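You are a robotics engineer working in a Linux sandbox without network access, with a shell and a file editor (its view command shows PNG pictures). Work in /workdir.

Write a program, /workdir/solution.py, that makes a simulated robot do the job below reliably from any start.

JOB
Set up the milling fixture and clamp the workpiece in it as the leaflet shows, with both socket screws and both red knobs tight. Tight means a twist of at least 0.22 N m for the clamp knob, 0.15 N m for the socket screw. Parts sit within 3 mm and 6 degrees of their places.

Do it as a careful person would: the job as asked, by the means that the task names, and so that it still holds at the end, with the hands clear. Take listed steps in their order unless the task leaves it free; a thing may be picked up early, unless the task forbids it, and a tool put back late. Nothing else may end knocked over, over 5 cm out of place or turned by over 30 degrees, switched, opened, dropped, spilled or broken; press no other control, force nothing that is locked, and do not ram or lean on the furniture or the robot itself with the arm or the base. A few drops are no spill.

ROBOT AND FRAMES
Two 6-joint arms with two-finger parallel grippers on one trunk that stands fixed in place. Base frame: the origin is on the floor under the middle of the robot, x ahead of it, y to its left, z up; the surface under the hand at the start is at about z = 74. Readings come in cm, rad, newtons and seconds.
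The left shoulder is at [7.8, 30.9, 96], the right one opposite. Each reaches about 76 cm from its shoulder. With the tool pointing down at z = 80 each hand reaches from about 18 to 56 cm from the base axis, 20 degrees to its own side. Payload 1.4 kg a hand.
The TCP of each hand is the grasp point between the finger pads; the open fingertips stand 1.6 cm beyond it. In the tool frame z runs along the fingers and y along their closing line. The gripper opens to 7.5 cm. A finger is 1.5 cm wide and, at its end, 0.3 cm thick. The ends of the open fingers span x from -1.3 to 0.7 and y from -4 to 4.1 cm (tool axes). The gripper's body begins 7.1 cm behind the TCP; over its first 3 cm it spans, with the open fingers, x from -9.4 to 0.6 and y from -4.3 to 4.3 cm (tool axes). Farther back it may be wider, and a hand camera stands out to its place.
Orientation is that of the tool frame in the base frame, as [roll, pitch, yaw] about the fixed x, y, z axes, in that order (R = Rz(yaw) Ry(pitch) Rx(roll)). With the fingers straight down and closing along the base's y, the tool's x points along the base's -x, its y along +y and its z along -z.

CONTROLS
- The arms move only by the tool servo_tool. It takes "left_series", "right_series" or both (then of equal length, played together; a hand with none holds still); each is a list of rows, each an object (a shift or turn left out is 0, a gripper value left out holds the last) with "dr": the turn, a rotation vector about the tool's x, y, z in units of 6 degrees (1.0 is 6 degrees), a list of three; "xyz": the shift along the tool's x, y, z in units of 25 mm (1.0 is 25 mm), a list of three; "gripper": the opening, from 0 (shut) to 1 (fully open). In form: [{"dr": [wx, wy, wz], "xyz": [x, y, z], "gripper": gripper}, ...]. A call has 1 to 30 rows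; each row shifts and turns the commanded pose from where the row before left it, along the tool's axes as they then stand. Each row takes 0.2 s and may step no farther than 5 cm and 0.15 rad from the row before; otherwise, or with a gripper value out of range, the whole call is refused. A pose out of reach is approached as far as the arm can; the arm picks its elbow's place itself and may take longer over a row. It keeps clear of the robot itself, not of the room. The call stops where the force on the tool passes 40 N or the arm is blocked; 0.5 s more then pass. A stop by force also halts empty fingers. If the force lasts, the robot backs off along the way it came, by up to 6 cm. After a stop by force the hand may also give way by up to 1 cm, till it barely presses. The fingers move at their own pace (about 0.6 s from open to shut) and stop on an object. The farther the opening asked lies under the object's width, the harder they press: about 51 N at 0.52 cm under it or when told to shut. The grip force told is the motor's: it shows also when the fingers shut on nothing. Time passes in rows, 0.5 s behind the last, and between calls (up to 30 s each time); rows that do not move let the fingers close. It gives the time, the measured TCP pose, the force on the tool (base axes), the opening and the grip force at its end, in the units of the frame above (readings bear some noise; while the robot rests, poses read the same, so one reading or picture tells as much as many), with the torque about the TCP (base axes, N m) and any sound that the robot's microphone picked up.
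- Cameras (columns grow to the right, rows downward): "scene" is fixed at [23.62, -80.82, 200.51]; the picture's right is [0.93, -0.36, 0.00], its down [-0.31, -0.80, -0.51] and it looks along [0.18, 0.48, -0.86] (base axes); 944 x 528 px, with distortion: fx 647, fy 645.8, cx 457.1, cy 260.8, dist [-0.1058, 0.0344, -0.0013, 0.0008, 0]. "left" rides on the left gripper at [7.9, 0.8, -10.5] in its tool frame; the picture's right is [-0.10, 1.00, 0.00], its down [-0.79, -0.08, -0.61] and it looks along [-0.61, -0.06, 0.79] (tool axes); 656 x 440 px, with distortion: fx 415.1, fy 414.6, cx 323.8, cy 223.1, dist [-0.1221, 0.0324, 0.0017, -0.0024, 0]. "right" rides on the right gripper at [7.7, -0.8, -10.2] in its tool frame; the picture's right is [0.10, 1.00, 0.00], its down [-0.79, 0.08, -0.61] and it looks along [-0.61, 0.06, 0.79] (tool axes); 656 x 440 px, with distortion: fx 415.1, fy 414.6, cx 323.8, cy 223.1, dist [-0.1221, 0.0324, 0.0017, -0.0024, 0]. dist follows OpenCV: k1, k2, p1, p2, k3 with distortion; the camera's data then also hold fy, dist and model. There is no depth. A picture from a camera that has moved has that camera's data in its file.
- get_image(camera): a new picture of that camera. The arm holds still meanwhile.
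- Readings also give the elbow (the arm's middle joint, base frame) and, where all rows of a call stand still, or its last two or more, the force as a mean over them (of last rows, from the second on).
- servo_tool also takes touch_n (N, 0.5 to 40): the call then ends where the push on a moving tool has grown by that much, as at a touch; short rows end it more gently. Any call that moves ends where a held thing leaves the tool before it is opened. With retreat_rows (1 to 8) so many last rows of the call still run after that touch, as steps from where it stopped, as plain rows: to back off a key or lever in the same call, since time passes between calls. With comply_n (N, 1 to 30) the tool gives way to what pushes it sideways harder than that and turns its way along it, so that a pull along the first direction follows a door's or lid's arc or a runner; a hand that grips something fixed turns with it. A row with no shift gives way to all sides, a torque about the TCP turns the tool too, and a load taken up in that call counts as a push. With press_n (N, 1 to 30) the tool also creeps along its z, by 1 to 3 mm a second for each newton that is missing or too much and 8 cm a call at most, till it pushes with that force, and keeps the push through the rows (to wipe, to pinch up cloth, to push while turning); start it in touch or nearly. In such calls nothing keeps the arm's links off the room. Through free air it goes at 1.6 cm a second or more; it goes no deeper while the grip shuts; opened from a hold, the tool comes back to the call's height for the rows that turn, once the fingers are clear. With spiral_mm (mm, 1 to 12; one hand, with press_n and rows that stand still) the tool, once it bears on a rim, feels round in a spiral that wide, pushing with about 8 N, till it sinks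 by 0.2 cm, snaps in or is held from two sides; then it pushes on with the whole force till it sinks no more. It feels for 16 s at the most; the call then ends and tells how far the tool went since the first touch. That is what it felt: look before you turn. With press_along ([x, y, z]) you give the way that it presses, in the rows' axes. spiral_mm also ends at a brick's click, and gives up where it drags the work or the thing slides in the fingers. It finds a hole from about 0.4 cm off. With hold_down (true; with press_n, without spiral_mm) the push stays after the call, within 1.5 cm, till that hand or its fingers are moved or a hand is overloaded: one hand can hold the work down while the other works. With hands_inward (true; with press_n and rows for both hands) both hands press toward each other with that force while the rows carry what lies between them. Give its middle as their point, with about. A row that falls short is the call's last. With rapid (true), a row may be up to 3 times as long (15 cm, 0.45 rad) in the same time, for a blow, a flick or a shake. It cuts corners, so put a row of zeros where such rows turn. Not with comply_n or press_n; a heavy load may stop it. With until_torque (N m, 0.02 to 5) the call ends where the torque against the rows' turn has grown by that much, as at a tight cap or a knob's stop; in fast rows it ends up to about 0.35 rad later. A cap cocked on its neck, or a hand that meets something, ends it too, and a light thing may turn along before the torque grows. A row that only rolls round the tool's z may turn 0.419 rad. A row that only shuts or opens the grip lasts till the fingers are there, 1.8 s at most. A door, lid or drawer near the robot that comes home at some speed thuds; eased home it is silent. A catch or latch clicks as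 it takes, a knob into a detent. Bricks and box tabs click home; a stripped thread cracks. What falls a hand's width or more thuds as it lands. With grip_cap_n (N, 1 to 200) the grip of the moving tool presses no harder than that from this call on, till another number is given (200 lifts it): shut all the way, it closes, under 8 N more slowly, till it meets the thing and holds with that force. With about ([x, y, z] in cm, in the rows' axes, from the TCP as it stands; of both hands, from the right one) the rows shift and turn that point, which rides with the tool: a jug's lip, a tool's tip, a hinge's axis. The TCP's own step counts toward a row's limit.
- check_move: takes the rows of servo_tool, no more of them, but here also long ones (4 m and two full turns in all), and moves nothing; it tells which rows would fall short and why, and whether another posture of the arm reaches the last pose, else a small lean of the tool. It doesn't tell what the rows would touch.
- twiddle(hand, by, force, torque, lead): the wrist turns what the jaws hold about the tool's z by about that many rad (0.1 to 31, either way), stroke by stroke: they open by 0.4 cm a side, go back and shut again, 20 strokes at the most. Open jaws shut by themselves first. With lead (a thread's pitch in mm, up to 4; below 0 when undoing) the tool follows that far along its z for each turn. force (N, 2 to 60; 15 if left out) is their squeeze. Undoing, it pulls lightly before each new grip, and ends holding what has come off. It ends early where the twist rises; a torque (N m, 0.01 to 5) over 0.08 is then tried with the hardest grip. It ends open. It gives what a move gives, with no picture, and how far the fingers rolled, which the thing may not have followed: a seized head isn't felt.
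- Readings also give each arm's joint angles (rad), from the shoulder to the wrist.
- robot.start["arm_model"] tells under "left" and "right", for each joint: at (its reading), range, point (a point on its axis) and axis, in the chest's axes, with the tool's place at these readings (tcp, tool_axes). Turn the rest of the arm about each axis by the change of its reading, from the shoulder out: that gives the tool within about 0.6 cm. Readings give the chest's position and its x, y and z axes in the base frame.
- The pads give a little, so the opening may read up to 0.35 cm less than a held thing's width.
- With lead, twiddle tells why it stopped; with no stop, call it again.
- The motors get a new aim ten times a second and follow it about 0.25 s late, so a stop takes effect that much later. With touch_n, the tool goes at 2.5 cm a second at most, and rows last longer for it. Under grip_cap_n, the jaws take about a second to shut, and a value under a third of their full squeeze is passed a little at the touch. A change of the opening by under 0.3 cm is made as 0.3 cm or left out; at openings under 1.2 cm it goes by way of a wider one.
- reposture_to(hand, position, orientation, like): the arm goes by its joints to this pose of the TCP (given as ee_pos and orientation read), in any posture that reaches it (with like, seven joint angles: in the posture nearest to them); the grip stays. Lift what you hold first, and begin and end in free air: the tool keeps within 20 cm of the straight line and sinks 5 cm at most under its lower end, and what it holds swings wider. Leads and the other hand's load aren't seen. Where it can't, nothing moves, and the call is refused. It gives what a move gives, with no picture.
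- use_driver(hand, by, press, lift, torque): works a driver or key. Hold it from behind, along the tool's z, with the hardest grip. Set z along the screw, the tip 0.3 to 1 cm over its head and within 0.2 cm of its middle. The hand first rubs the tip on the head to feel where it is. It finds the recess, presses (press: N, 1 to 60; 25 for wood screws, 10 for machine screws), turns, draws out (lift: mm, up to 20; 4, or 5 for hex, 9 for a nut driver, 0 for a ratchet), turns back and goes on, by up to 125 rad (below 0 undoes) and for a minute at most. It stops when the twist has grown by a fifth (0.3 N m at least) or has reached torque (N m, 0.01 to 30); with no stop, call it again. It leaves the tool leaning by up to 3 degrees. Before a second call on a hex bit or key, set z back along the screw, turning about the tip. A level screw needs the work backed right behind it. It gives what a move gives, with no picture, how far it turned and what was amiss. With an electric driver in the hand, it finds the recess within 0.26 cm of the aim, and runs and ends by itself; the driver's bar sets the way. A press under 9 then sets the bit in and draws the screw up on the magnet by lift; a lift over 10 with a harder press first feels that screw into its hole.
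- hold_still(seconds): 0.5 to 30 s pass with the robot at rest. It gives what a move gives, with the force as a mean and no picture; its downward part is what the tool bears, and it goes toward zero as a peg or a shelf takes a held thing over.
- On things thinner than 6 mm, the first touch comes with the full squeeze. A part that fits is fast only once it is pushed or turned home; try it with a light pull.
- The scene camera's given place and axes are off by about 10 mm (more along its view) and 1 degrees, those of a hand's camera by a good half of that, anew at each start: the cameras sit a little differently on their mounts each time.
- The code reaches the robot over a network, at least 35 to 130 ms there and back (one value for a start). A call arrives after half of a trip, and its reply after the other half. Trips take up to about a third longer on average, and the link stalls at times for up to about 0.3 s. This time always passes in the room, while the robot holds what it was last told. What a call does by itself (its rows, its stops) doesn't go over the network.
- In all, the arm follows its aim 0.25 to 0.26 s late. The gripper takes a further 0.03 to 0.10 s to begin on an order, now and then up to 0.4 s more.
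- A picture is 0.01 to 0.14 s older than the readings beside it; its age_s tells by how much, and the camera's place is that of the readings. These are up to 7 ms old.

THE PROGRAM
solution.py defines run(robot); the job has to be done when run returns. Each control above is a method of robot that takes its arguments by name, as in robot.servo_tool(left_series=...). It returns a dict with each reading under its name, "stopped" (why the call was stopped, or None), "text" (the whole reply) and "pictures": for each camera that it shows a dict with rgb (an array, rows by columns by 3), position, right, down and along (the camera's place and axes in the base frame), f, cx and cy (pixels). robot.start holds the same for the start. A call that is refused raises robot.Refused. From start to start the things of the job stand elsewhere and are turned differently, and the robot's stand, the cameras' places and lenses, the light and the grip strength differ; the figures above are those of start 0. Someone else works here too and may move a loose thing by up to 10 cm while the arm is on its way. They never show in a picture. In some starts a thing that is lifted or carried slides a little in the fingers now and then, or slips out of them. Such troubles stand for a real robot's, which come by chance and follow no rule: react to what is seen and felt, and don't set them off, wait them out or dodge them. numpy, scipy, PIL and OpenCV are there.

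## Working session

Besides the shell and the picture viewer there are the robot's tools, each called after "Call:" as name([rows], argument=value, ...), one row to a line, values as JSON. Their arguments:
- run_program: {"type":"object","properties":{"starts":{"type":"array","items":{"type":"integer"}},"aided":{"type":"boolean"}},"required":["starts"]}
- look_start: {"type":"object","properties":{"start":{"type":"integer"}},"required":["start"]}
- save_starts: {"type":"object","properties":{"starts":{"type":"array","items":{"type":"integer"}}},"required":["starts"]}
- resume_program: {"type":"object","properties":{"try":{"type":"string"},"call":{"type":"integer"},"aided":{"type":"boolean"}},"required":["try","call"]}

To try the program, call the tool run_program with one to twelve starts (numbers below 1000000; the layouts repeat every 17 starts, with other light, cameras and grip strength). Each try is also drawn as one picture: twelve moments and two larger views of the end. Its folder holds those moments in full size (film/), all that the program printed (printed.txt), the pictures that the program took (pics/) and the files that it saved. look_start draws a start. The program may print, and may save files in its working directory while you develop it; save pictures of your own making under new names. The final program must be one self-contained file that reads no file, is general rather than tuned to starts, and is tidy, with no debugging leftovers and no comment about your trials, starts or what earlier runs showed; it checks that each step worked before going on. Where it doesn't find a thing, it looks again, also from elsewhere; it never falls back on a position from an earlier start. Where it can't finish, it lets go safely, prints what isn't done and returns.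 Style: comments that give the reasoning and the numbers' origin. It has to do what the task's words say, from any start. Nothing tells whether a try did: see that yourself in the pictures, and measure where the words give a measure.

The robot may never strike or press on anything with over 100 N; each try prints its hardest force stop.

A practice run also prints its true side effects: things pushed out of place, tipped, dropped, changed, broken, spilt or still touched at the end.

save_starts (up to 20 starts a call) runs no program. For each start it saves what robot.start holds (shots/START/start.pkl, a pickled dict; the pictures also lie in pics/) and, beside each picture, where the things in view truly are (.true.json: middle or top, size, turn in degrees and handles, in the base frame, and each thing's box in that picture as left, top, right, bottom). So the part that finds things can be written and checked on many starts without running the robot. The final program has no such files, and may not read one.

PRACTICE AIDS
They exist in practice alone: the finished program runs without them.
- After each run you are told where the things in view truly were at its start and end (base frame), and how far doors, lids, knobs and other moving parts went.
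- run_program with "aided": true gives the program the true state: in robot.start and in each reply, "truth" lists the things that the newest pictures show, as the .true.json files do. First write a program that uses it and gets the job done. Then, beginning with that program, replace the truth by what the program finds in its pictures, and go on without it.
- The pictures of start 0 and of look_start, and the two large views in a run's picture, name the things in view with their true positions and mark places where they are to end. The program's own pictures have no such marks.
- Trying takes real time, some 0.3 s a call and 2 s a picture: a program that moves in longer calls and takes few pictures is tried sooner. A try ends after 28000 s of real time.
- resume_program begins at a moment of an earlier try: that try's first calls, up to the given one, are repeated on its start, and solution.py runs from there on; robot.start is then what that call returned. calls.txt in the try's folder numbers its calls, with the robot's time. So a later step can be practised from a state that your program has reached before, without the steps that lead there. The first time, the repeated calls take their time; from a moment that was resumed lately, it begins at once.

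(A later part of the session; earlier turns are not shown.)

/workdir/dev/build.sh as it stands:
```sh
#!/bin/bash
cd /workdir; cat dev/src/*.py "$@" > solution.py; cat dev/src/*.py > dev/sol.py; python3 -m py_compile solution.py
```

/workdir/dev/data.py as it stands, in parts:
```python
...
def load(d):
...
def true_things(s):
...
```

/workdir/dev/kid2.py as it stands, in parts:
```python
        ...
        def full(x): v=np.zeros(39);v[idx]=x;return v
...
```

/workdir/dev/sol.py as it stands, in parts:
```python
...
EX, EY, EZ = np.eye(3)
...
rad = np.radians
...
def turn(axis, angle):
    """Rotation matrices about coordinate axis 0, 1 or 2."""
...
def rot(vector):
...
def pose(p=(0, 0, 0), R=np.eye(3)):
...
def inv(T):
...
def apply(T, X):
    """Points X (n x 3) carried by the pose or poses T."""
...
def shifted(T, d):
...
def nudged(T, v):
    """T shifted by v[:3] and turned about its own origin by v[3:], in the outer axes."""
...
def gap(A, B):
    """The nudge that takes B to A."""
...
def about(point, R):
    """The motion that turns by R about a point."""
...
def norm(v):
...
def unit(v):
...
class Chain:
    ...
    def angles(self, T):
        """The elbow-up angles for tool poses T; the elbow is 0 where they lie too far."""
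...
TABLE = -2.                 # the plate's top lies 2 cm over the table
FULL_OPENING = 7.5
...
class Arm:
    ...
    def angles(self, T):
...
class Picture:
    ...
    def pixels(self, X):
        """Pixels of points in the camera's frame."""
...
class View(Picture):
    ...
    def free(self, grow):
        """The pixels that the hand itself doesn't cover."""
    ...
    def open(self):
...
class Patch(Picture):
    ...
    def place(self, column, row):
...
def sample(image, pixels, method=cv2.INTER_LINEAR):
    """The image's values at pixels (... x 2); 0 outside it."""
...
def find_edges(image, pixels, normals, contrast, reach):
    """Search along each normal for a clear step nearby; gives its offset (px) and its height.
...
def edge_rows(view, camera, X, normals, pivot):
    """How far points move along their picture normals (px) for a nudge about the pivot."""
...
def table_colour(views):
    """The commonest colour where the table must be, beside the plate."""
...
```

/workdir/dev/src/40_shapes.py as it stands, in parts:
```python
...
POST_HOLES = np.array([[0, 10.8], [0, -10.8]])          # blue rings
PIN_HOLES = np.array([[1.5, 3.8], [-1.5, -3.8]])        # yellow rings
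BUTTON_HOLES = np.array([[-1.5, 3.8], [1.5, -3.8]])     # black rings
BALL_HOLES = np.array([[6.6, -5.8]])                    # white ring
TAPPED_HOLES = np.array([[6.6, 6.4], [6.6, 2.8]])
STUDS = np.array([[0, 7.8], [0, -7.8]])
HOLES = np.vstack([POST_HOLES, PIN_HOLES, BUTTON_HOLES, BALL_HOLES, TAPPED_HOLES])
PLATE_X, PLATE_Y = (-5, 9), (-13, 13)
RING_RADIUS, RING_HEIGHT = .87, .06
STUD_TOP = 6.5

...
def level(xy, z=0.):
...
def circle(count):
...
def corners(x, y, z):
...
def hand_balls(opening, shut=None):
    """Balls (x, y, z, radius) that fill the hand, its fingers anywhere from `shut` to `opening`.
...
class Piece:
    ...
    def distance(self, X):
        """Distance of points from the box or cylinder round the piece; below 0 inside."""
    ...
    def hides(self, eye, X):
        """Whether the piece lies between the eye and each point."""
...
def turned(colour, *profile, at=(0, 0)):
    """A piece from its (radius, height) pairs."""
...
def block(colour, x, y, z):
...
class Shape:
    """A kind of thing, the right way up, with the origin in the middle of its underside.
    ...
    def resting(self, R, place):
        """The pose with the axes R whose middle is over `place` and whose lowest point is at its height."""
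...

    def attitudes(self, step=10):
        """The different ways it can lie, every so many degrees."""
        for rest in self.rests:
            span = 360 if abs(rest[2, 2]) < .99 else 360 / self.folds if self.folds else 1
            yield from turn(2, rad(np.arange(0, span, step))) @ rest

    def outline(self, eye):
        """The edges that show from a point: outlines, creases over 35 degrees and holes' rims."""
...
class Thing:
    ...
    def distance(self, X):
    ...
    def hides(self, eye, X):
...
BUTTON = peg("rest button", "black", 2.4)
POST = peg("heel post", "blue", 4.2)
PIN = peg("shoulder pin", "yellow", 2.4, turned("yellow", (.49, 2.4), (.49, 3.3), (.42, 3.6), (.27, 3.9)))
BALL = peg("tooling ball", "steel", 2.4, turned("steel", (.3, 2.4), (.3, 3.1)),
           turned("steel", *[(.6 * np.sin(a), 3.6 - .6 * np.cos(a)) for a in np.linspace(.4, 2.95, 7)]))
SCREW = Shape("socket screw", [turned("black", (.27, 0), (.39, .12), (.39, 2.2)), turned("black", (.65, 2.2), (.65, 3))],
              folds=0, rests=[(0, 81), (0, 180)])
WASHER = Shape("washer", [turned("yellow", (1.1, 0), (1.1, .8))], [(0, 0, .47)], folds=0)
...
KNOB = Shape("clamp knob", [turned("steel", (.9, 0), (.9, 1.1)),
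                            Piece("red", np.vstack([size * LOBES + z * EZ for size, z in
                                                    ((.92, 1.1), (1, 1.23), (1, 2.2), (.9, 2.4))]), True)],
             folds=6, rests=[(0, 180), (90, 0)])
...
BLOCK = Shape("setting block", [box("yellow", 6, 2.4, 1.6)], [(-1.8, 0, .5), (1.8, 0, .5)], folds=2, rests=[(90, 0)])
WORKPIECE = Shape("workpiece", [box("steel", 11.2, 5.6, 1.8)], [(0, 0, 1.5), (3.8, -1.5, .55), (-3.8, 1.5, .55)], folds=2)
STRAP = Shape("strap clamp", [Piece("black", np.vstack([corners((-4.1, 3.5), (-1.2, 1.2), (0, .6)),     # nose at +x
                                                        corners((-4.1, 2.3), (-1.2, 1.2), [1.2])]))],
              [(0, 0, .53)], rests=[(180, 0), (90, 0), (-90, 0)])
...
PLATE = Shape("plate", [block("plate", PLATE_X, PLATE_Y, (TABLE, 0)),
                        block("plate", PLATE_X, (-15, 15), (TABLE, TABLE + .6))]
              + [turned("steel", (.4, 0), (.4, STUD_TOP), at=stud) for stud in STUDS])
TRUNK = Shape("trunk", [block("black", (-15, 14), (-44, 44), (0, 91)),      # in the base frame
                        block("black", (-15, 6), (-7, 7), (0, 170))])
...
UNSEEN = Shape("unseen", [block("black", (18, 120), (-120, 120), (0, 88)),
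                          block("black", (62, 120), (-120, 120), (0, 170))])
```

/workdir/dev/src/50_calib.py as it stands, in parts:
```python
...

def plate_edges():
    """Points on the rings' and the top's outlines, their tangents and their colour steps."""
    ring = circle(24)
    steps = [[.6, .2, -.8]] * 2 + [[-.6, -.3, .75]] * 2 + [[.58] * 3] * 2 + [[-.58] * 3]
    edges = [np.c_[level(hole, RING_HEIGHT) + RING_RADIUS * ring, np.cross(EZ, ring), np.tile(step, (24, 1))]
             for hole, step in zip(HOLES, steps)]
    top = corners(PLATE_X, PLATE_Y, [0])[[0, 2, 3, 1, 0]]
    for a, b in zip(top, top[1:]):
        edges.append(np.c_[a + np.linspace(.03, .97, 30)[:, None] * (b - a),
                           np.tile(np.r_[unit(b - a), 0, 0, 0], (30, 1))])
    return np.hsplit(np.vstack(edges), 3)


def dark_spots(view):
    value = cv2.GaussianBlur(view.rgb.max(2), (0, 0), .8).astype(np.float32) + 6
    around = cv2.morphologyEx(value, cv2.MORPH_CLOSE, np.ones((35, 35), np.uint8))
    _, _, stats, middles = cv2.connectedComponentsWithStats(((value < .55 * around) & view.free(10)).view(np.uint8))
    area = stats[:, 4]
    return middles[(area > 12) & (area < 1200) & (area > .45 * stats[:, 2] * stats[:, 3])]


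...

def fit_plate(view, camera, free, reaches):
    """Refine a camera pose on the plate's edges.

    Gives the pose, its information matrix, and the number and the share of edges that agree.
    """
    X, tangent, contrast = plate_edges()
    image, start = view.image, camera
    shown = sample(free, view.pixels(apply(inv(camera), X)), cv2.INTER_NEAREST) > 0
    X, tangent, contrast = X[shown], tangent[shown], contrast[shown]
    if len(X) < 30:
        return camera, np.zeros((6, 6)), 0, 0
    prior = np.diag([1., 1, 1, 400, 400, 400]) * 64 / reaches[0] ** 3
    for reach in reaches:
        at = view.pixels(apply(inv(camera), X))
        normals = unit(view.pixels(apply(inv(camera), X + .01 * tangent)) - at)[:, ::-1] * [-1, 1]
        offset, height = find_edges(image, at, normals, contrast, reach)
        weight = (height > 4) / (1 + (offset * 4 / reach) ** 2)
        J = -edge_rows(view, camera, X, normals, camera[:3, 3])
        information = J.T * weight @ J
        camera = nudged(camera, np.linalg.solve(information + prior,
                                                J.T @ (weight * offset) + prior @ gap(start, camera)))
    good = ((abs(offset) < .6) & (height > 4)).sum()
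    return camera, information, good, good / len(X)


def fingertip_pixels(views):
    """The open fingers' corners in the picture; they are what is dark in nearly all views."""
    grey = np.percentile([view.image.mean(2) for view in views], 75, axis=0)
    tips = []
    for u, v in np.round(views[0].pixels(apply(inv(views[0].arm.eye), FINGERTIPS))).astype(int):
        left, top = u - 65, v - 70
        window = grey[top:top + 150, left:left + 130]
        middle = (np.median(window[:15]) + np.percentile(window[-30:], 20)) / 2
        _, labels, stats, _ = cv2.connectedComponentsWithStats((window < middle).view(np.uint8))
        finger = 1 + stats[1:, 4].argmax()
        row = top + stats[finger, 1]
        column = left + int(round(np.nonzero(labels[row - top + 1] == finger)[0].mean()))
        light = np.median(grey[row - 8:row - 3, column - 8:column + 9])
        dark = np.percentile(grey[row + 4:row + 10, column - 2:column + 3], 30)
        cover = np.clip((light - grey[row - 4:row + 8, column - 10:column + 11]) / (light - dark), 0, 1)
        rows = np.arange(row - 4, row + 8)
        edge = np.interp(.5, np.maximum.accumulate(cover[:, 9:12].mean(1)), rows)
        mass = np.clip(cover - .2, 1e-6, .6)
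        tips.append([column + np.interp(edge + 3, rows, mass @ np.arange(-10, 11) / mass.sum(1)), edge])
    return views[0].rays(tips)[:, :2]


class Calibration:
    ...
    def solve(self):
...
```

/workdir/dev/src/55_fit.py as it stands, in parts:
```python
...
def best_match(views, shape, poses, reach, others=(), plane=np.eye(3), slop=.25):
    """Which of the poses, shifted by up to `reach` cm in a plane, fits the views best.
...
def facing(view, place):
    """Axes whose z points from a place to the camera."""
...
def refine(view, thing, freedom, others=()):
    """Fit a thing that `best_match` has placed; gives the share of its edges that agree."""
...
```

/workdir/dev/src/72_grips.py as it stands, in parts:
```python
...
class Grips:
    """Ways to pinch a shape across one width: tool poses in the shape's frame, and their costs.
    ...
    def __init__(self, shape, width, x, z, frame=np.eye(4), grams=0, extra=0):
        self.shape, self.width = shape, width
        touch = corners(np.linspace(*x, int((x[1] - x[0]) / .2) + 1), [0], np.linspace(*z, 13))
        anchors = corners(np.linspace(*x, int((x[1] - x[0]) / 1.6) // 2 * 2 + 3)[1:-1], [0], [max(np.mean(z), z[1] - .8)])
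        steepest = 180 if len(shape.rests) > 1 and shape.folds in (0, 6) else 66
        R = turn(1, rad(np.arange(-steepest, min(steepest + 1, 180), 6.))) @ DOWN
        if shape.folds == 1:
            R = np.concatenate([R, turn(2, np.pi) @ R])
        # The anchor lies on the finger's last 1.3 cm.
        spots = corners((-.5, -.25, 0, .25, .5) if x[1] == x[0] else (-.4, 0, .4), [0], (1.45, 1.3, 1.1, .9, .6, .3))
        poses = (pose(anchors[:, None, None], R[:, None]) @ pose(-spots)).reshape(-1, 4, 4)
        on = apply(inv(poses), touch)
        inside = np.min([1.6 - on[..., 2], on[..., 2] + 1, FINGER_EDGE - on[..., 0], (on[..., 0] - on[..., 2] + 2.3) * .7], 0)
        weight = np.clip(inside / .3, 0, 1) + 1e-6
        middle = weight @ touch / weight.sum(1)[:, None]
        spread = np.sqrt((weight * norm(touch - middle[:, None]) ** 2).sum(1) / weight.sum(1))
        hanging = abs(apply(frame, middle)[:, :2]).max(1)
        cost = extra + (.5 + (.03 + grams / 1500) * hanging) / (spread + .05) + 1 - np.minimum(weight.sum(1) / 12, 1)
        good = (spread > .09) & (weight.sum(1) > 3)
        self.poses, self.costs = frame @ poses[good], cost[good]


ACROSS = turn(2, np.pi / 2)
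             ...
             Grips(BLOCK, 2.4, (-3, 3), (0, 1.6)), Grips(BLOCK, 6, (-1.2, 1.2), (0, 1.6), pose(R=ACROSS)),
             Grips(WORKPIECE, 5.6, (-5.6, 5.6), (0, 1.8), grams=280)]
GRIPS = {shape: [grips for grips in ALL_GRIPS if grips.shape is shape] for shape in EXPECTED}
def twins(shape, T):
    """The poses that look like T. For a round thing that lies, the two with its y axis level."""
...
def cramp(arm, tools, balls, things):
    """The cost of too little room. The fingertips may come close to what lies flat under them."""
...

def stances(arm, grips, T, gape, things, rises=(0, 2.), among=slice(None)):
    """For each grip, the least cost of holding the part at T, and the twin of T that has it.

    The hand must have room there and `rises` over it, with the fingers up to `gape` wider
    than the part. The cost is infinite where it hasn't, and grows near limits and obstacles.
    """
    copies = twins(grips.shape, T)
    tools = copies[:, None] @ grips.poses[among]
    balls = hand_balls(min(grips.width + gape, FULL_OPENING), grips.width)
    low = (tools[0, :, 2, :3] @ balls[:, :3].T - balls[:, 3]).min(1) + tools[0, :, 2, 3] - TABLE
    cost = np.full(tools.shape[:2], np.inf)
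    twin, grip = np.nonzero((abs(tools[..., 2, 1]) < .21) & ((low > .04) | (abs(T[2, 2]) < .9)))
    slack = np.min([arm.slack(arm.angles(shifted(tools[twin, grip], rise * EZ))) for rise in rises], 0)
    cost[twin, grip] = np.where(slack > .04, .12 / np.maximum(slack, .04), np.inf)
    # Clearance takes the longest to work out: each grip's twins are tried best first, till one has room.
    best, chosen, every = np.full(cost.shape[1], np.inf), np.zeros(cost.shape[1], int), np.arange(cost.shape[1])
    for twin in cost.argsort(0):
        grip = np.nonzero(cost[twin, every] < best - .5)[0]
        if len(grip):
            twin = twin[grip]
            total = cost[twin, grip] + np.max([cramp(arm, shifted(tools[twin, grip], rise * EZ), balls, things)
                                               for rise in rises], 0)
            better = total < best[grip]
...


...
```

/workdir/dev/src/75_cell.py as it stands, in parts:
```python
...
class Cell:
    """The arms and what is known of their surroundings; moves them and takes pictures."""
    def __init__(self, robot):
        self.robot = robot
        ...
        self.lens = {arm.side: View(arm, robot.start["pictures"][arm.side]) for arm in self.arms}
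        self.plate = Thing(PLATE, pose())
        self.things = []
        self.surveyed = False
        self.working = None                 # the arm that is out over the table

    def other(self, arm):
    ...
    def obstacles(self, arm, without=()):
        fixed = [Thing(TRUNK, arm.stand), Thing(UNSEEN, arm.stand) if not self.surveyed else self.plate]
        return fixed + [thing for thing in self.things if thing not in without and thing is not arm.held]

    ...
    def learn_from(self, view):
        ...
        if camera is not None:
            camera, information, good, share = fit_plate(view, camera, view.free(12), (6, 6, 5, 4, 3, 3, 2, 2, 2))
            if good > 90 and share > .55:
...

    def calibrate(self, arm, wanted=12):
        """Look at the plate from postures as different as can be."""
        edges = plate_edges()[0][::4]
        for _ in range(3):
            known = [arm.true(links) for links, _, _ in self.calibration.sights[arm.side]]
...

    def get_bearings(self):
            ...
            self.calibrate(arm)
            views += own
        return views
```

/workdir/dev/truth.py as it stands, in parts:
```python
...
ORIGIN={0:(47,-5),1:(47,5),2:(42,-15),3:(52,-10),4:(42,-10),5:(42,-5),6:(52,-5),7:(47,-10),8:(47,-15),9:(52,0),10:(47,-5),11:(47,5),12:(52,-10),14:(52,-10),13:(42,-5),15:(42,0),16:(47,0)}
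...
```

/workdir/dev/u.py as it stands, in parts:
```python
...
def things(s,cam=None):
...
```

```bash
cd /workdir && python3 - <<'E'
s=open('dev/src/50_calib.py').read()
a=s.index("def plate_edges"); b=s.index("def dark_spots")
s=s[:a]+'''def plate_edges():
    """Rows of a point on the rings' or the top's outline, its tangent and its colour step."""
    ring = circle(24)
    steps = [[.6, .2, -.8]] * 2 + [[-.6, -.3, .75]] * 2 + [[.58] * 3] * 2 + [[-.58] * 3]
    edges = [np.c_[level(hole, RING_HEIGHT) + RING_RADIUS * ring, np.cross(EZ, ring), np.tile(step, (24, 1))]
             for hole, step in zip(HOLES, steps)]
    top = corners(PLATE_X, PLATE_Y, [0])[[0, 2, 3, 1, 0]]
    for a, b in zip(top, top[1:]):
        edges.append(np.c_[a + np.linspace(.03, .97, 30)[:, None] * (b - a),
                           np.tile(np.r_[unit(b - a), 0, 0, 0], (30, 1))])
    return np.vstack(edges)


PLATE_EDGES = plate_edges()


'''+s[b:]
a=s.index("def fit_plate"); b=s.index("def fingertip_pixels")
s=s[:a]+'''def fit_camera(view, camera, edges, reaches, doubt):
    """Refine a camera pose, which may be `doubt` cm off, on edges whose places are known.

    Gives the pose, its information matrix, and the number and the share of edges that agree.
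    """
    shown = sample(view.free(10), view.pixels(apply(inv(camera), edges[:, :3])), cv2.INTER_NEAREST) > 0
    X, tangent, contrast = np.hsplit(edges[shown], 3)
    if len(X) < 20:
        return camera, np.zeros((6, 6)), 0, 0
    start, prior = camera, np.diag([1., 1, 1, 400, 400, 400]) / doubt ** 2
    for reach in reaches:
        at = view.pixels(apply(inv(camera), X))
        normals = unit(view.pixels(apply(inv(camera), X + .01 * tangent)) - at)[:, ::-1] * [-1, 1]
        offset, height = find_edges(view.image, at, normals, contrast, reach)
        weight = (height > 4) / (1 + (offset * 4 / reach) ** 2)
        J = -edge_rows(view, camera, X, normals, camera[:3, 3])
        information = J.T * weight @ J
        camera = nudged(camera, np.linalg.solve(information + prior,
                                                J.T @ (weight * offset) + prior @ gap(start, camera)))
    good = ((abs(offset) < .6) & (height > 4)).sum()
    return camera, information, good, good / len(X)


'''+s[b:]
open('dev/src/50_calib.py','w').write(s)
s=open('dev/src/75_cell.py').read()
s=s.replace("fit_plate(view, camera, view.free(12), (6, 6, 5, 4, 3, 3, 2, 2, 2))","fit_camera(view, camera, PLATE_EDGES, (6, 6, 5, 4, 3, 3, 2, 2, 2), 1.8)")
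s=s.replace("        edges = plate_edges()[0][::4]\n","        edges = PLATE_EDGES[::4, :3]\n")
s=s.replace("""            views += own
        return views""","""            arm.table = table_colour(own)
            views += own
        return views""")
open('dev/src/75_cell.py','w').write(s)

s=open('dev/src/55_fit.py').read()
s=s.rstrip()+'''


def register(view, marks, others):
    """Mend a close view's pose on the plate and on `marks`, things whose places are exact."""
    eye = view.camera[:3, 3]
    edges = [(PLATE_EDGES, None)]
    for mark in marks:
        own = mark.shape.outline(apply(inv(mark.T), [eye])[0])
        edges.append((np.c_[apply(mark.T, own[:, :3]), unit(own[:, 3:6]) @ mark.T[:3, :3].T, 0 * own[:, :3]], mark))
    kept = []
    for own, mark in edges:
        hiding = [other.hides(eye, own[:, :3] + slack) for other in (*marks, *others) if other is not mark
                  for slack in .12 * circle(4)]
        kept.append(own[~np.any(hiding, axis=0)])
    camera, _, good, share = fit_camera(view, view.camera, np.vstack(kept), (6, 5, 4, 3, 3, 2, 2), .12)
    if good > 25 and share > .3:
        view.mend = camera @ inv(view.camera) @ view.mend
    return good, share


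ON_TABLE = np.diag([.6, .6, .15, .02, .02, .12])        # how far a resting thing's fit may yet move


def recognise(view, shape, place, reach, heights, others):
    """The best fit, in each way that it can lie, of a shape within `reach` cm of a place.

    Gives (quality, thing) pairs, best first; the quality is the mean of the match and of the
    share of edges that agree.
    """
    plane, fits = facing(view, place), []
    for rest, z in itertools.product(shape.rests, heights):
        poses = [shape.resting(R, level(place[:2], z)) for R in shape.attitudes(rests=[rest])]
        score, thing = best_match([view], shape, poses, reach, others, plane, 0)
        # It was shifted across the line of sight; along that line it gets back to its height.
        sight = thing.middle - view.camera[:3, 3]
        thing.T = shifted(thing.T, sight * np.clip((poses[0][2, 3] - thing.T[2, 3]) / min(sight[2], -1), -.3, .3))
        if score > .2:
            score, thing = best_match([view], shape, [about(thing.middle, turn(2, rad(a))) @ thing.T for a in
                                                      ((-10, -5, 0, 5, 10) if len(poses) > 1 else (0,))], .3, others, plane, 0)
            score += refine(view, thing, ON_TABLE, others)
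        fits.append((score / 2, thing))
    return sorted(fits, key=lambda fit: -fit[0])


def fit_in_hand(view, shape, grasp, reach=.6):
    """Where a part sits between the fingers; the pads leave it only their own plane to move in.

    Gives the fit's quality and the part's pose in the tool frame.
    """
    tool = view.tool
    x, y, z = tool[:3, :3].T
    pivot = tool[:3, 3] + z
    poses = [about(pivot, rot(y * rad(angle))) @ tool @ grasp for angle in np.arange(-4, 5) * reach * 7]
    middle = Thing(shape, tool @ grasp).middle
    score, thing = best_match([view], shape, poses, reach, (), facing(view, middle), 0)
    freedom = np.zeros((6, 5))
    freedom[:3, :3], freedom[3:, 3], freedom[3:, 4] = np.c_[.2 * x, .1 * y, .2 * z], .08 * y, .01 * z
    share = refine(view, thing, freedom)
    return (score + share) / 2, inv(tool) @ thing.T


'''
open('dev/src/55_fit.py','w').write(s)

s=open('dev/src/40_shapes.py').read()
s=s.replace("""    def attitudes(self, step=10):""","""    def attitudes(self, step=10, rests=None):""").replace("for rest in self.rests:\n            span","for rest in rests or self.rests:\n            span")
s=s.replace("""                        block("plate", PLATE_X, (-15, 15), (TABLE, TABLE + .6))]
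              + [turned("steel", (.4, 0), (.4, STUD_TOP), at=stud) for stud in STUDS])""","""                        block("plate", PLATE_X, (-15, 15), (TABLE, TABLE + .6))])
STUD = Shape("stud", [turned("steel", (.4, 0), (.4, STUD_TOP - .1), (.3, STUD_TOP))])""")
s=s.replace("STUD_TOP = 6.5","STUD_TOP = 6.3")
open('dev/src/40_shapes.py','w').write(s)

s=open('dev/src/75_cell.py').read()
s=s.replace("""        self.plate = Thing(PLATE, pose())
        self.things = []
""","""        self.plate = Thing(PLATE, pose())
        self.studs = [Thing(STUD, pose(level(place))) for place in STUDS]
        self.things = [self.plate, *self.studs]
""")
s=s.replace("""        fixed = [Thing(TRUNK, arm.stand), Thing(UNSEEN, arm.stand) if not self.surveyed else self.plate]
        return fixed + [thing for thing in self.things if thing not in without and thing is not arm.held]""","""        things = self.things if self.surveyed else [Thing(UNSEEN, arm.stand)]
        return [Thing(TRUNK, arm.stand)] + [thing for thing in things if thing not in without and thing is not arm.held]""")
open('dev/src/75_cell.py','w').write(s)

s=open('dev/src/72_grips.py').read()
a=s.index("def stances(")
s=s[:a]+'''def stances(arm, grips, T, gape, things, rises):
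    """For each grip, the least cost of holding the part at T, and the twin of T that has it.

    The hand must have room there and `rises` over it, with the fingers up to `gape` wider
    than the part. The cost is infinite where it hasn't, and grows near limits and obstacles.
    Without `things` only the table counts, which is much quicker.
    """
    copies = twins(grips.shape, T)
    tools = copies[:, None] @ grips.poses
    balls = hand_balls(min(grips.width + gape, FULL_OPENING), grips.width)
    upward = tools[:1 if abs(T[2, 2]) > .9 else None, :, 2]
    low = (upward[..., :3] @ balls[:, :3].T - balls[:, 3]).min(-1) + upward[..., 3] - TABLE
    cost = np.full(tools.shape[:2], np.inf)
    twin, grip = np.nonzero((abs(tools[..., 2, 1]) < .21) & (low > .04))
    slack = np.min([arm.slack(arm.angles(shifted(tools[twin, grip], rise * EZ))) for rise in rises], 0)
    cost[twin, grip] = np.where(slack > .04, .12 / np.maximum(slack, .04), np.inf)
    if things is None:
        cost += .05 / np.clip(low, .04, .4)
        return cost.min(0), copies[cost.argmin(0)]
    # Clearance takes the longest to work out: each grip's twins are tried best first, till one has room.
    best, chosen, every = np.full(cost.shape[1], np.inf), np.zeros(cost.shape[1], int), np.arange(cost.shape[1])
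    for twin in cost.argsort(0):
        grip = np.nonzero(cost[twin, every] < best - .5)[0]
        if len(grip):
            twin = twin[grip]
            total = cost[twin, grip] + np.max([cramp(arm, shifted(tools[twin, grip], rise * EZ), balls, things)
                                               for rise in rises], 0)
            better = total < best[grip]
            best[grip[better]], chosen[grip[better]] = total[better], twin[better]
    return best, copies[chosen]


class Seat(Thing):
    """A part's place. Coming down, the part meets its guide at the height `entry`; a threaded
    one comes to rest at `start`, and is screwed down from there."""

    def __init__(self, shape, place, z, entry, start=None, yaw=0):
        super().__init__(shape, pose(level(place, z), turn(2, rad(yaw))))
        self.entry, self.start = entry, z if start is None else start
        self.part = None

    def at(self, z):
        return shifted(self.T, EZ * (z - self.T[2, 3]))


def leaflet_steps():
    """The places, in the leaflet's order.

    The collars stand 1.2 cm high and carry the workpiece (1.8 cm), on which the straps
    (1.2 cm) and then the washers (0.8 cm) lie.
    """
    pegs = lambda shape, holes: [Seat(shape, hole, -1.2, 0) for hole in holes]
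    return [[Seat(BLOCK, TAPPED_HOLES.mean(0), 0, 0, yaw=90)],
            [Seat(SCREW, hole, -.6, 1.6, start=0) for hole in TAPPED_HOLES],
            pegs(PIN, PIN_HOLES) + pegs(BUTTON, BUTTON_HOLES),
            pegs(BALL, BALL_HOLES) + pegs(POST, POST_HOLES),
            [Seat(WORKPIECE, (0, 0), 1.2, 2.7, yaw=90)],
            [Seat(STRAP, stud, 3, STUD_TOP, yaw=-90 * np.sign(stud[1])) for stud in STUDS],
            [Seat(WASHER, stud, 4.2, STUD_TOP) for stud in STUDS],
            [Seat(KNOB, stud, 5, STUD_TOP, start=STUD_TOP) for stud in STUDS]]


'''
open('dev/src/72_grips.py','w').write(s)
E
cat > dev/src/78_moves.py <<'E'
# --------------------------------------------------------------------------- planning a part's way to its seat

TAKE_GAPE, LEAVE_GAPE = 1.4, .7     # how much wider than the part the fingers are, coming and going
HOVER = 3.                          # the hand looks at a part from this far over its grip
RELAY_COST = 6.


class Stop:
    """A pose in which a part may be taken or left, with the cost of each arm's grips there."""

    def __init__(self, cell, shape, T, thing=None, seat=None):
        self.cell, self.shape, self.T, self.thing, self.seat = cell, shape, T, thing, seat
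        self.rate(bool(thing or seat))

    def rate(self, exactly, without=()):
        gape, rises = (LEAVE_GAPE, (0, (self.seat.entry - self.T[2, 3] + 1) / 2, self.seat.entry - self.T[2, 3] + 1)) \
            if self.seat else (TAKE_GAPE, (0, HOVER))
        rated = [stances(arm, grips, self.T, gape, self.cell.obstacles(arm, (self.thing, *without)) if exactly else None, rises)
                 for arm in self.cell.arms for grips in GRIPS[self.shape]]
        self.costs, self.twins = map(np.concatenate, zip(*rated))
        self.exact = exactly


class Move:
    """One arm takes a thing with one grip, and brings it to a stop."""

    def __init__(self, cell, source, index, target, cost):
        self.thing, self.seat, self.cost = source.thing, target.seat, cost
        self.start, self.end = source.twins[index], target.twins[index]
        for self.arm, grips in itertools.product(cell.arms, GRIPS[source.shape]):
            if index < len(grips.poses):
                self.width, self.grip = grips.width, grips.poses[index]
                return
            index -= len(grips.poses)


def free_spots(cell, shape, without):
    """Roomy places on the table: one handy for each arm, and two for both."""
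    spots = corners(np.arange(-16, 18.), np.arange(-50, 51.), [TABLE + .5])
    room = np.min([thing.distance(spots) for thing in cell.obstacles(cell.arms[0], without)], 0) - shape.radius
    awkward = [abs(norm((spots - apply(arm.stand, [arm.chain.base]))[:, :2]) - 39) for arm in cell.arms]
    chosen = []
    for bother in (*awkward, np.maximum(*awkward), np.maximum(*awkward)):
        rating = np.where(room > 1, np.minimum(room, 5) - .25 * np.maximum(bother, 3), -np.inf)
        chosen.append(level(spots[rating.argmax(), :2], TABLE))
        room[norm(spots - chosen[-1]) < 5] = 0
    return chosen


def plan(cell, seat, loose):
    """The first move of the cheapest way to get one of the loose things to a seat, or None.

    Where no single grip suits both ends, the part is put down in between, up to three times:
    for the other arm, or to be turned. Those stops are rated roughly until a plan uses them.
    """
    shape = seat.shape
    own = np.concatenate([grips.costs for _ in cell.arms for grips in GRIPS[shape]])
    goal = Stop(cell, shape, seat.at(seat.start), seat=seat)
    sources, relays = [Stop(cell, shape, thing.T, thing) for thing in loose], []
    if min((source.costs + own + goal.costs).min() for source in sources) > RELAY_COST + 7:
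        relays = [Stop(cell, shape, shape.resting(R, spot)) for spot in free_spots(cell, shape, ())
                  for R in shape.attitudes(15)]
    stops = [goal] + relays
    # A part on a narrow foot is easily knocked over.
    toll = np.array([0] + [RELAY_COST + 3 * (stop.T[2, 2] > .9 and shape.pieces[0].half[0] < .6) + 5 * (shape is SCREW and stop.T[2, 2] > .9)
                           for stop in relays])
    while True:
        costs = np.array([stop.costs for stop in stops])
        onward, after = np.r_[0, np.full(len(relays), np.inf)], np.zeros(len(stops), int)
        for _ in range(4):
            leave = costs + (toll + onward)[:, None]        # the cost from leaving it there with each grip
            where, rest = leave.argmin(0), leave.min(0) + own
            grip = (costs + rest).argmin(1)
            onward[1:], after[1:] = (costs + rest).min(1)[1:], where[grip][1:]
        source = min(sources, key=lambda source: (source.costs + rest).min())
        index = (source.costs + rest).argmin()
        if np.isinf(cost := source.costs[index] + rest[index]):
            return None
        chain = [where[index]]
        while chain[-1] and len(chain) < 5:
            chain.append(after[chain[-1]])
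        rough = [stops[k] for k in chain if not stops[k].exact]
        if not rough:
            move = Move(cell, source, index, stops[chain[0]], cost)
            move.relays = len(chain) - 1
            return move
        for stop in rough:
            stop.rate(True, [source.thing])


E
dev/build.sh; cat > dev/t4.py <<'E'
from data import *
from truth import ORIGIN
import time
class R: pass
def cell(s):
    r=R(); r.start=pickle.load(open(f'shots/{s}/start.pkl','rb')); c=Cell(r); c.surveyed=True
    for arm in c.arms: arm.stand=pose([-ORIGIN[s%17][0]+.2,-ORIGIN[s%17][1],-76])
    c.things+=true_things(s); return c
if __name__=='__main__':
  for s in map(int,sys.argv[1:]):
    c=cell(s); t0=time.time(); out=[]; done=[]
    for step in leaflet_steps():
        for seat in step:
            loose=[t for t in c.things if t.shape is seat.shape and t not in done]; txt=seat.shape.name[-5:]
            if not loose: txt+='?'
            for k in range(5 if loose else 0):
                m=plan(c,seat,loose)
                if m is None: txt+=' NONE'; c.things.remove(loose[0]); break
                txt+=f' {m.arm.side[0]}{m.cost:.0f}'
                if m.seat: c.things.remove(m.thing); break
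                m.thing.T=m.end; txt+=f'(t{np.degrees(np.arccos(m.end[2,2])):.0f})'
            done.append(seat); c.things.append(seat); out.append(txt)
    print(s,f'{time.time()-t0:.0f}s','|'.join(out),flush=True)
E
(python3 dev/t4.py 9 0 &  python3 dev/t4.py 2 5; wait)
```

```text
9 23s block r2|screw NONE|screw NONE|r pin l3|r pin l4|utton l3|utton r3| ball l3| post l1| post r2|piece l2|clamp l2|clamp r2|asher r4|asher r4| knob l1| knob r1
2 31s block r1|screw r12(t81) l3|screw?|r pin l3|r pin l3|utton r3|utton r3| ball r3| post l1| post r1|piece l1|clamp r2|clamp r2|asher r4|asher r4| knob r1| knob r1
0 19s block r1|screw r6|screw?|r pin l3|r pin l3|utton l3|utton l3| ball l3| post l1| post l2|piece r5|clamp l2|clamp r2|asher r4|asher r4| knob l1| knob r1
5 22s block r2|screw l8|screw?|r pin r3|r pin l3|utton r3|utton l3| ball r3| post l1| post r1|piece l1|clamp r2|clamp r2|asher r4|asher l4| knob r1| knob r1
```

```bash
cd /workdir && cat > dev/u.py <<'E'
from t4 import *
c=cell(9); S=leaflet_steps(); c.things.append(S[0][0])
seat=S[1][0]; g=Stop(c,SCREW,seat.at(0),seat=seat); n=len(GRIPS[SCREW][0].poses); P=GRIPS[SCREW][0].poses
ang=np.degrees(np.arctan2(-P[:,2,0],-P[:,2,2])).round()
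def show(st):
    for k in (0,1): 
        cc=st.costs[k*n:(k+1)*n]; print('  ',k,{int(a):round(float(cc[ang==a].min()),1) for a in np.unique(ang) if np.isfinite(cc[ang==a].min())})
show(g)
for t in c.things:
    if t.shape is SCREW: print(t.middle,t.T[:3,2]); show(Stop(c,SCREW,t.T,t))
print(free_spots(c,SCREW,()))
E
python3 dev/u.py
```

```text
   0 {36: 0.7, 42: 0.3, 48: 0.3, 54: 0.2, 60: 1.9}
   1 {-60: 5.4, -54: 1.3, -48: 0.9, -42: 0.6, -36: 0.6, -30: 0.7, 24: 0.4, 30: 0.3, 36: 0.3, 42: 0.2, 48: 0.2, 54: 0.2, 60: 0.3, 66: 1.2}
[  3.8 -53.5  -1.5] [-0.22 -0.96  0.16]
   0 {}
   1 {}
[13.3 -3.8 -1.5] [ 0.65 -0.75  0.16]
   0 {}
   1 {}
[array([-11., -43.,  -2.]), array([-15.,  49.,  -2.]), array([-16.,  -7.,  -2.]), array([-16.,  14.,  -2.])]
```

```bash
cd /workdir && python3 - <<'E'
s=open('dev/src/72_grips.py').read()
s=s.replace("""             Grips(WORKPIECE, 5.6, (-5.6, 5.6), (0, 1.8), grams=280)]""","""             Grips(WORKPIECE, 5.6, (-5.6, 5.6), (0, 1.8), grams=280),
             # What lies across the arm's way can be taken by its two ends.
             *(Grips(shape, shape.height, (-.2, .2), (-.25, .25), pose(shape.middle, turn(0, np.pi / 2)), extra=1)
               for shape in (SCREW, BUTTON, PIN, POST, BALL))]""")
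s=s.replace("""        anchors = corners(np.linspace(*x, int((x[1] - x[0]) / 1.6) // 2 * 2 + 3)[1:-1], [0], [max(np.mean(z), z[1] - .8)])
        steepest = 180 if len(shape.rests) > 1 and shape.folds in (0, 6) else 66
""","""        anchors = corners(np.linspace(*x, int((x[1] - x[0]) / 1.6) // 2 * 2 + 3)[1:-1], [0], [max(np.mean(z), z[1] - .8)])
        steepest = 180 if len(shape.rests) > 1 and shape.folds in (0, 6) else 66
""")
s=s.replace("(-.5, -.25, 0, .25, .5) if x[1] == x[0] else","(-.5, -.25, 0, .25, .5) if x[1] - x[0] < 1 else")
s=s.replace("        hanging = abs(apply(frame, middle)[:, :2]).max(1)\n","        hanging = abs(middle[:, 0])\n")
open('dev/src/72_grips.py','w').write(s)
E
dev/build.sh; (python3 dev/t4.py 9 1 3 &  python3 dev/t4.py 6 12 ; wait)
```

```text
6 29s block r3|screw r4|screw?|r pin r3|r pin l3|utton l3|utton l3| ball r3| post l1| post l14(t90) r3|piece l1|clamp l2|clamp r2|asher r4|asher r4| knob l1| knob r1
9 32s block r2|screw NONE|screw NONE|r pin l3|r pin l4|utton l3|utton r3| ball l3| post l1| post r2|piece l2|clamp l2|clamp r2|asher r4|asher r4| knob l1| knob r1
12 51s block r1|screw r12(t81) l3|screw?|r pin r3|r pin r3|utton r3|utton l16(t90) l7| ball l13(t0) r3| post l1| post r1|piece NONE|clamp r2|clamp r2|asher r4|asher r4| knob r1| knob r1
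1 48s block l2|screw r13(t81) l3|screw?|r pin l3|r pin l3|utton l3|utton l20(t90) r7| ball l3| post l1| post r1|piece l2|clamp l2|clamp l2|asher r4|asher r4| knob l1| knob l1
3 24s block r1|screw r5|screw r7|r pin r3|r pin r3|utton r3|utton r3| ball l13(t0) r3| post l1| post r1|piece NONE|clamp r2|clamp NONE|asher r4|asher r4| knob r1| knob r1
```

```bash
cd /workdir && cat > dev/u.py <<'E'
from t4 import *
c=cell(9); S=leaflet_steps(); c.things.append(S[0][0])
for t in c.things:
    if t.shape is SCREW:
        print(t.middle,t.T[:3,2],apply(t.T,SCREW.points)[:,2].min())
        for T in (t.T,SCREW.resting(t.T[:3,:3],level(t.middle[:2],TABLE))):
          for g in GRIPS[SCREW]:
            print(len(g.poses),[np.isfinite(stances(a,g,T,1.4,th,(0,3))[0]).sum() for a in c.arms for th in (None,c.obstacles(a,[t]))])
E
python3 dev/u.py
```

```text
[  3.8 -53.5  -1.5] [-0.22 -0.96  0.16] -2.1010780145876224
1782 [np.int64(2), np.int64(0), np.int64(0), np.int64(0)]
1800 [np.int64(0), np.int64(0), np.int64(0), np.int64(0)]
1782 [np.int64(3), np.int64(0), np.int64(0), np.int64(0)]
1800 [np.int64(0), np.int64(0), np.int64(0), np.int64(0)]
[13.3 -3.8 -1.5] [ 0.65 -0.75  0.16] -2.1010780145876224
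1782 [np.int64(0), np.int64(0), np.int64(5), np.int64(0)]
1800 [np.int64(0), np.int64(0), np.int64(0), np.int64(0)]
1782 [np.int64(0), np.int64(0), np.int64(6), np.int64(0)]
1800 [np.int64(0), np.int64(0), np.int64(0), np.int64(0)]
```

```bash
cd /workdir && python3 - <<'E'
s=open('dev/src/72_grips.py').read()
s=s.replace("""             *(Grips(shape, shape.height, (-.2, .2), (-.25, .25), pose(shape.middle, turn(0, np.pi / 2)), extra=1)
               for shape""","""             *(Grips(shape, shape.height, (-.2, .2), (-.25, .25), pose(shape.middle, shape.rests[1].T @ ACROSS), extra=1)
               for shape""")
open('dev/src/72_grips.py','w').write(s)
E
dev/build.sh; python3 dev/u.py
```

```text
[  3.8 -53.5  -1.5] [-0.22 -0.96  0.16] -2.1010780145876224
1782 [np.int64(2), np.int64(0), np.int64(0), np.int64(0)]
1800 [np.int64(28), np.int64(28), np.int64(0), np.int64(0)]
1782 [np.int64(3), np.int64(0), np.int64(0), np.int64(0)]
1800 [np.int64(45), np.int64(45), np.int64(0), np.int64(0)]
[13.3 -3.8 -1.5] [ 0.65 -0.75  0.16] -2.1010780145876224
1782 [np.int64(0), np.int64(0), np.int64(5), np.int64(0)]
1800 [np.int64(8), np.int64(4), np.int64(0), np.int64(0)]
1782 [np.int64(0), np.int64(0), np.int64(6), np.int64(0)]
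1800 [np.int64(13), np.int64(6), np.int64(0), np.int64(0)]
```

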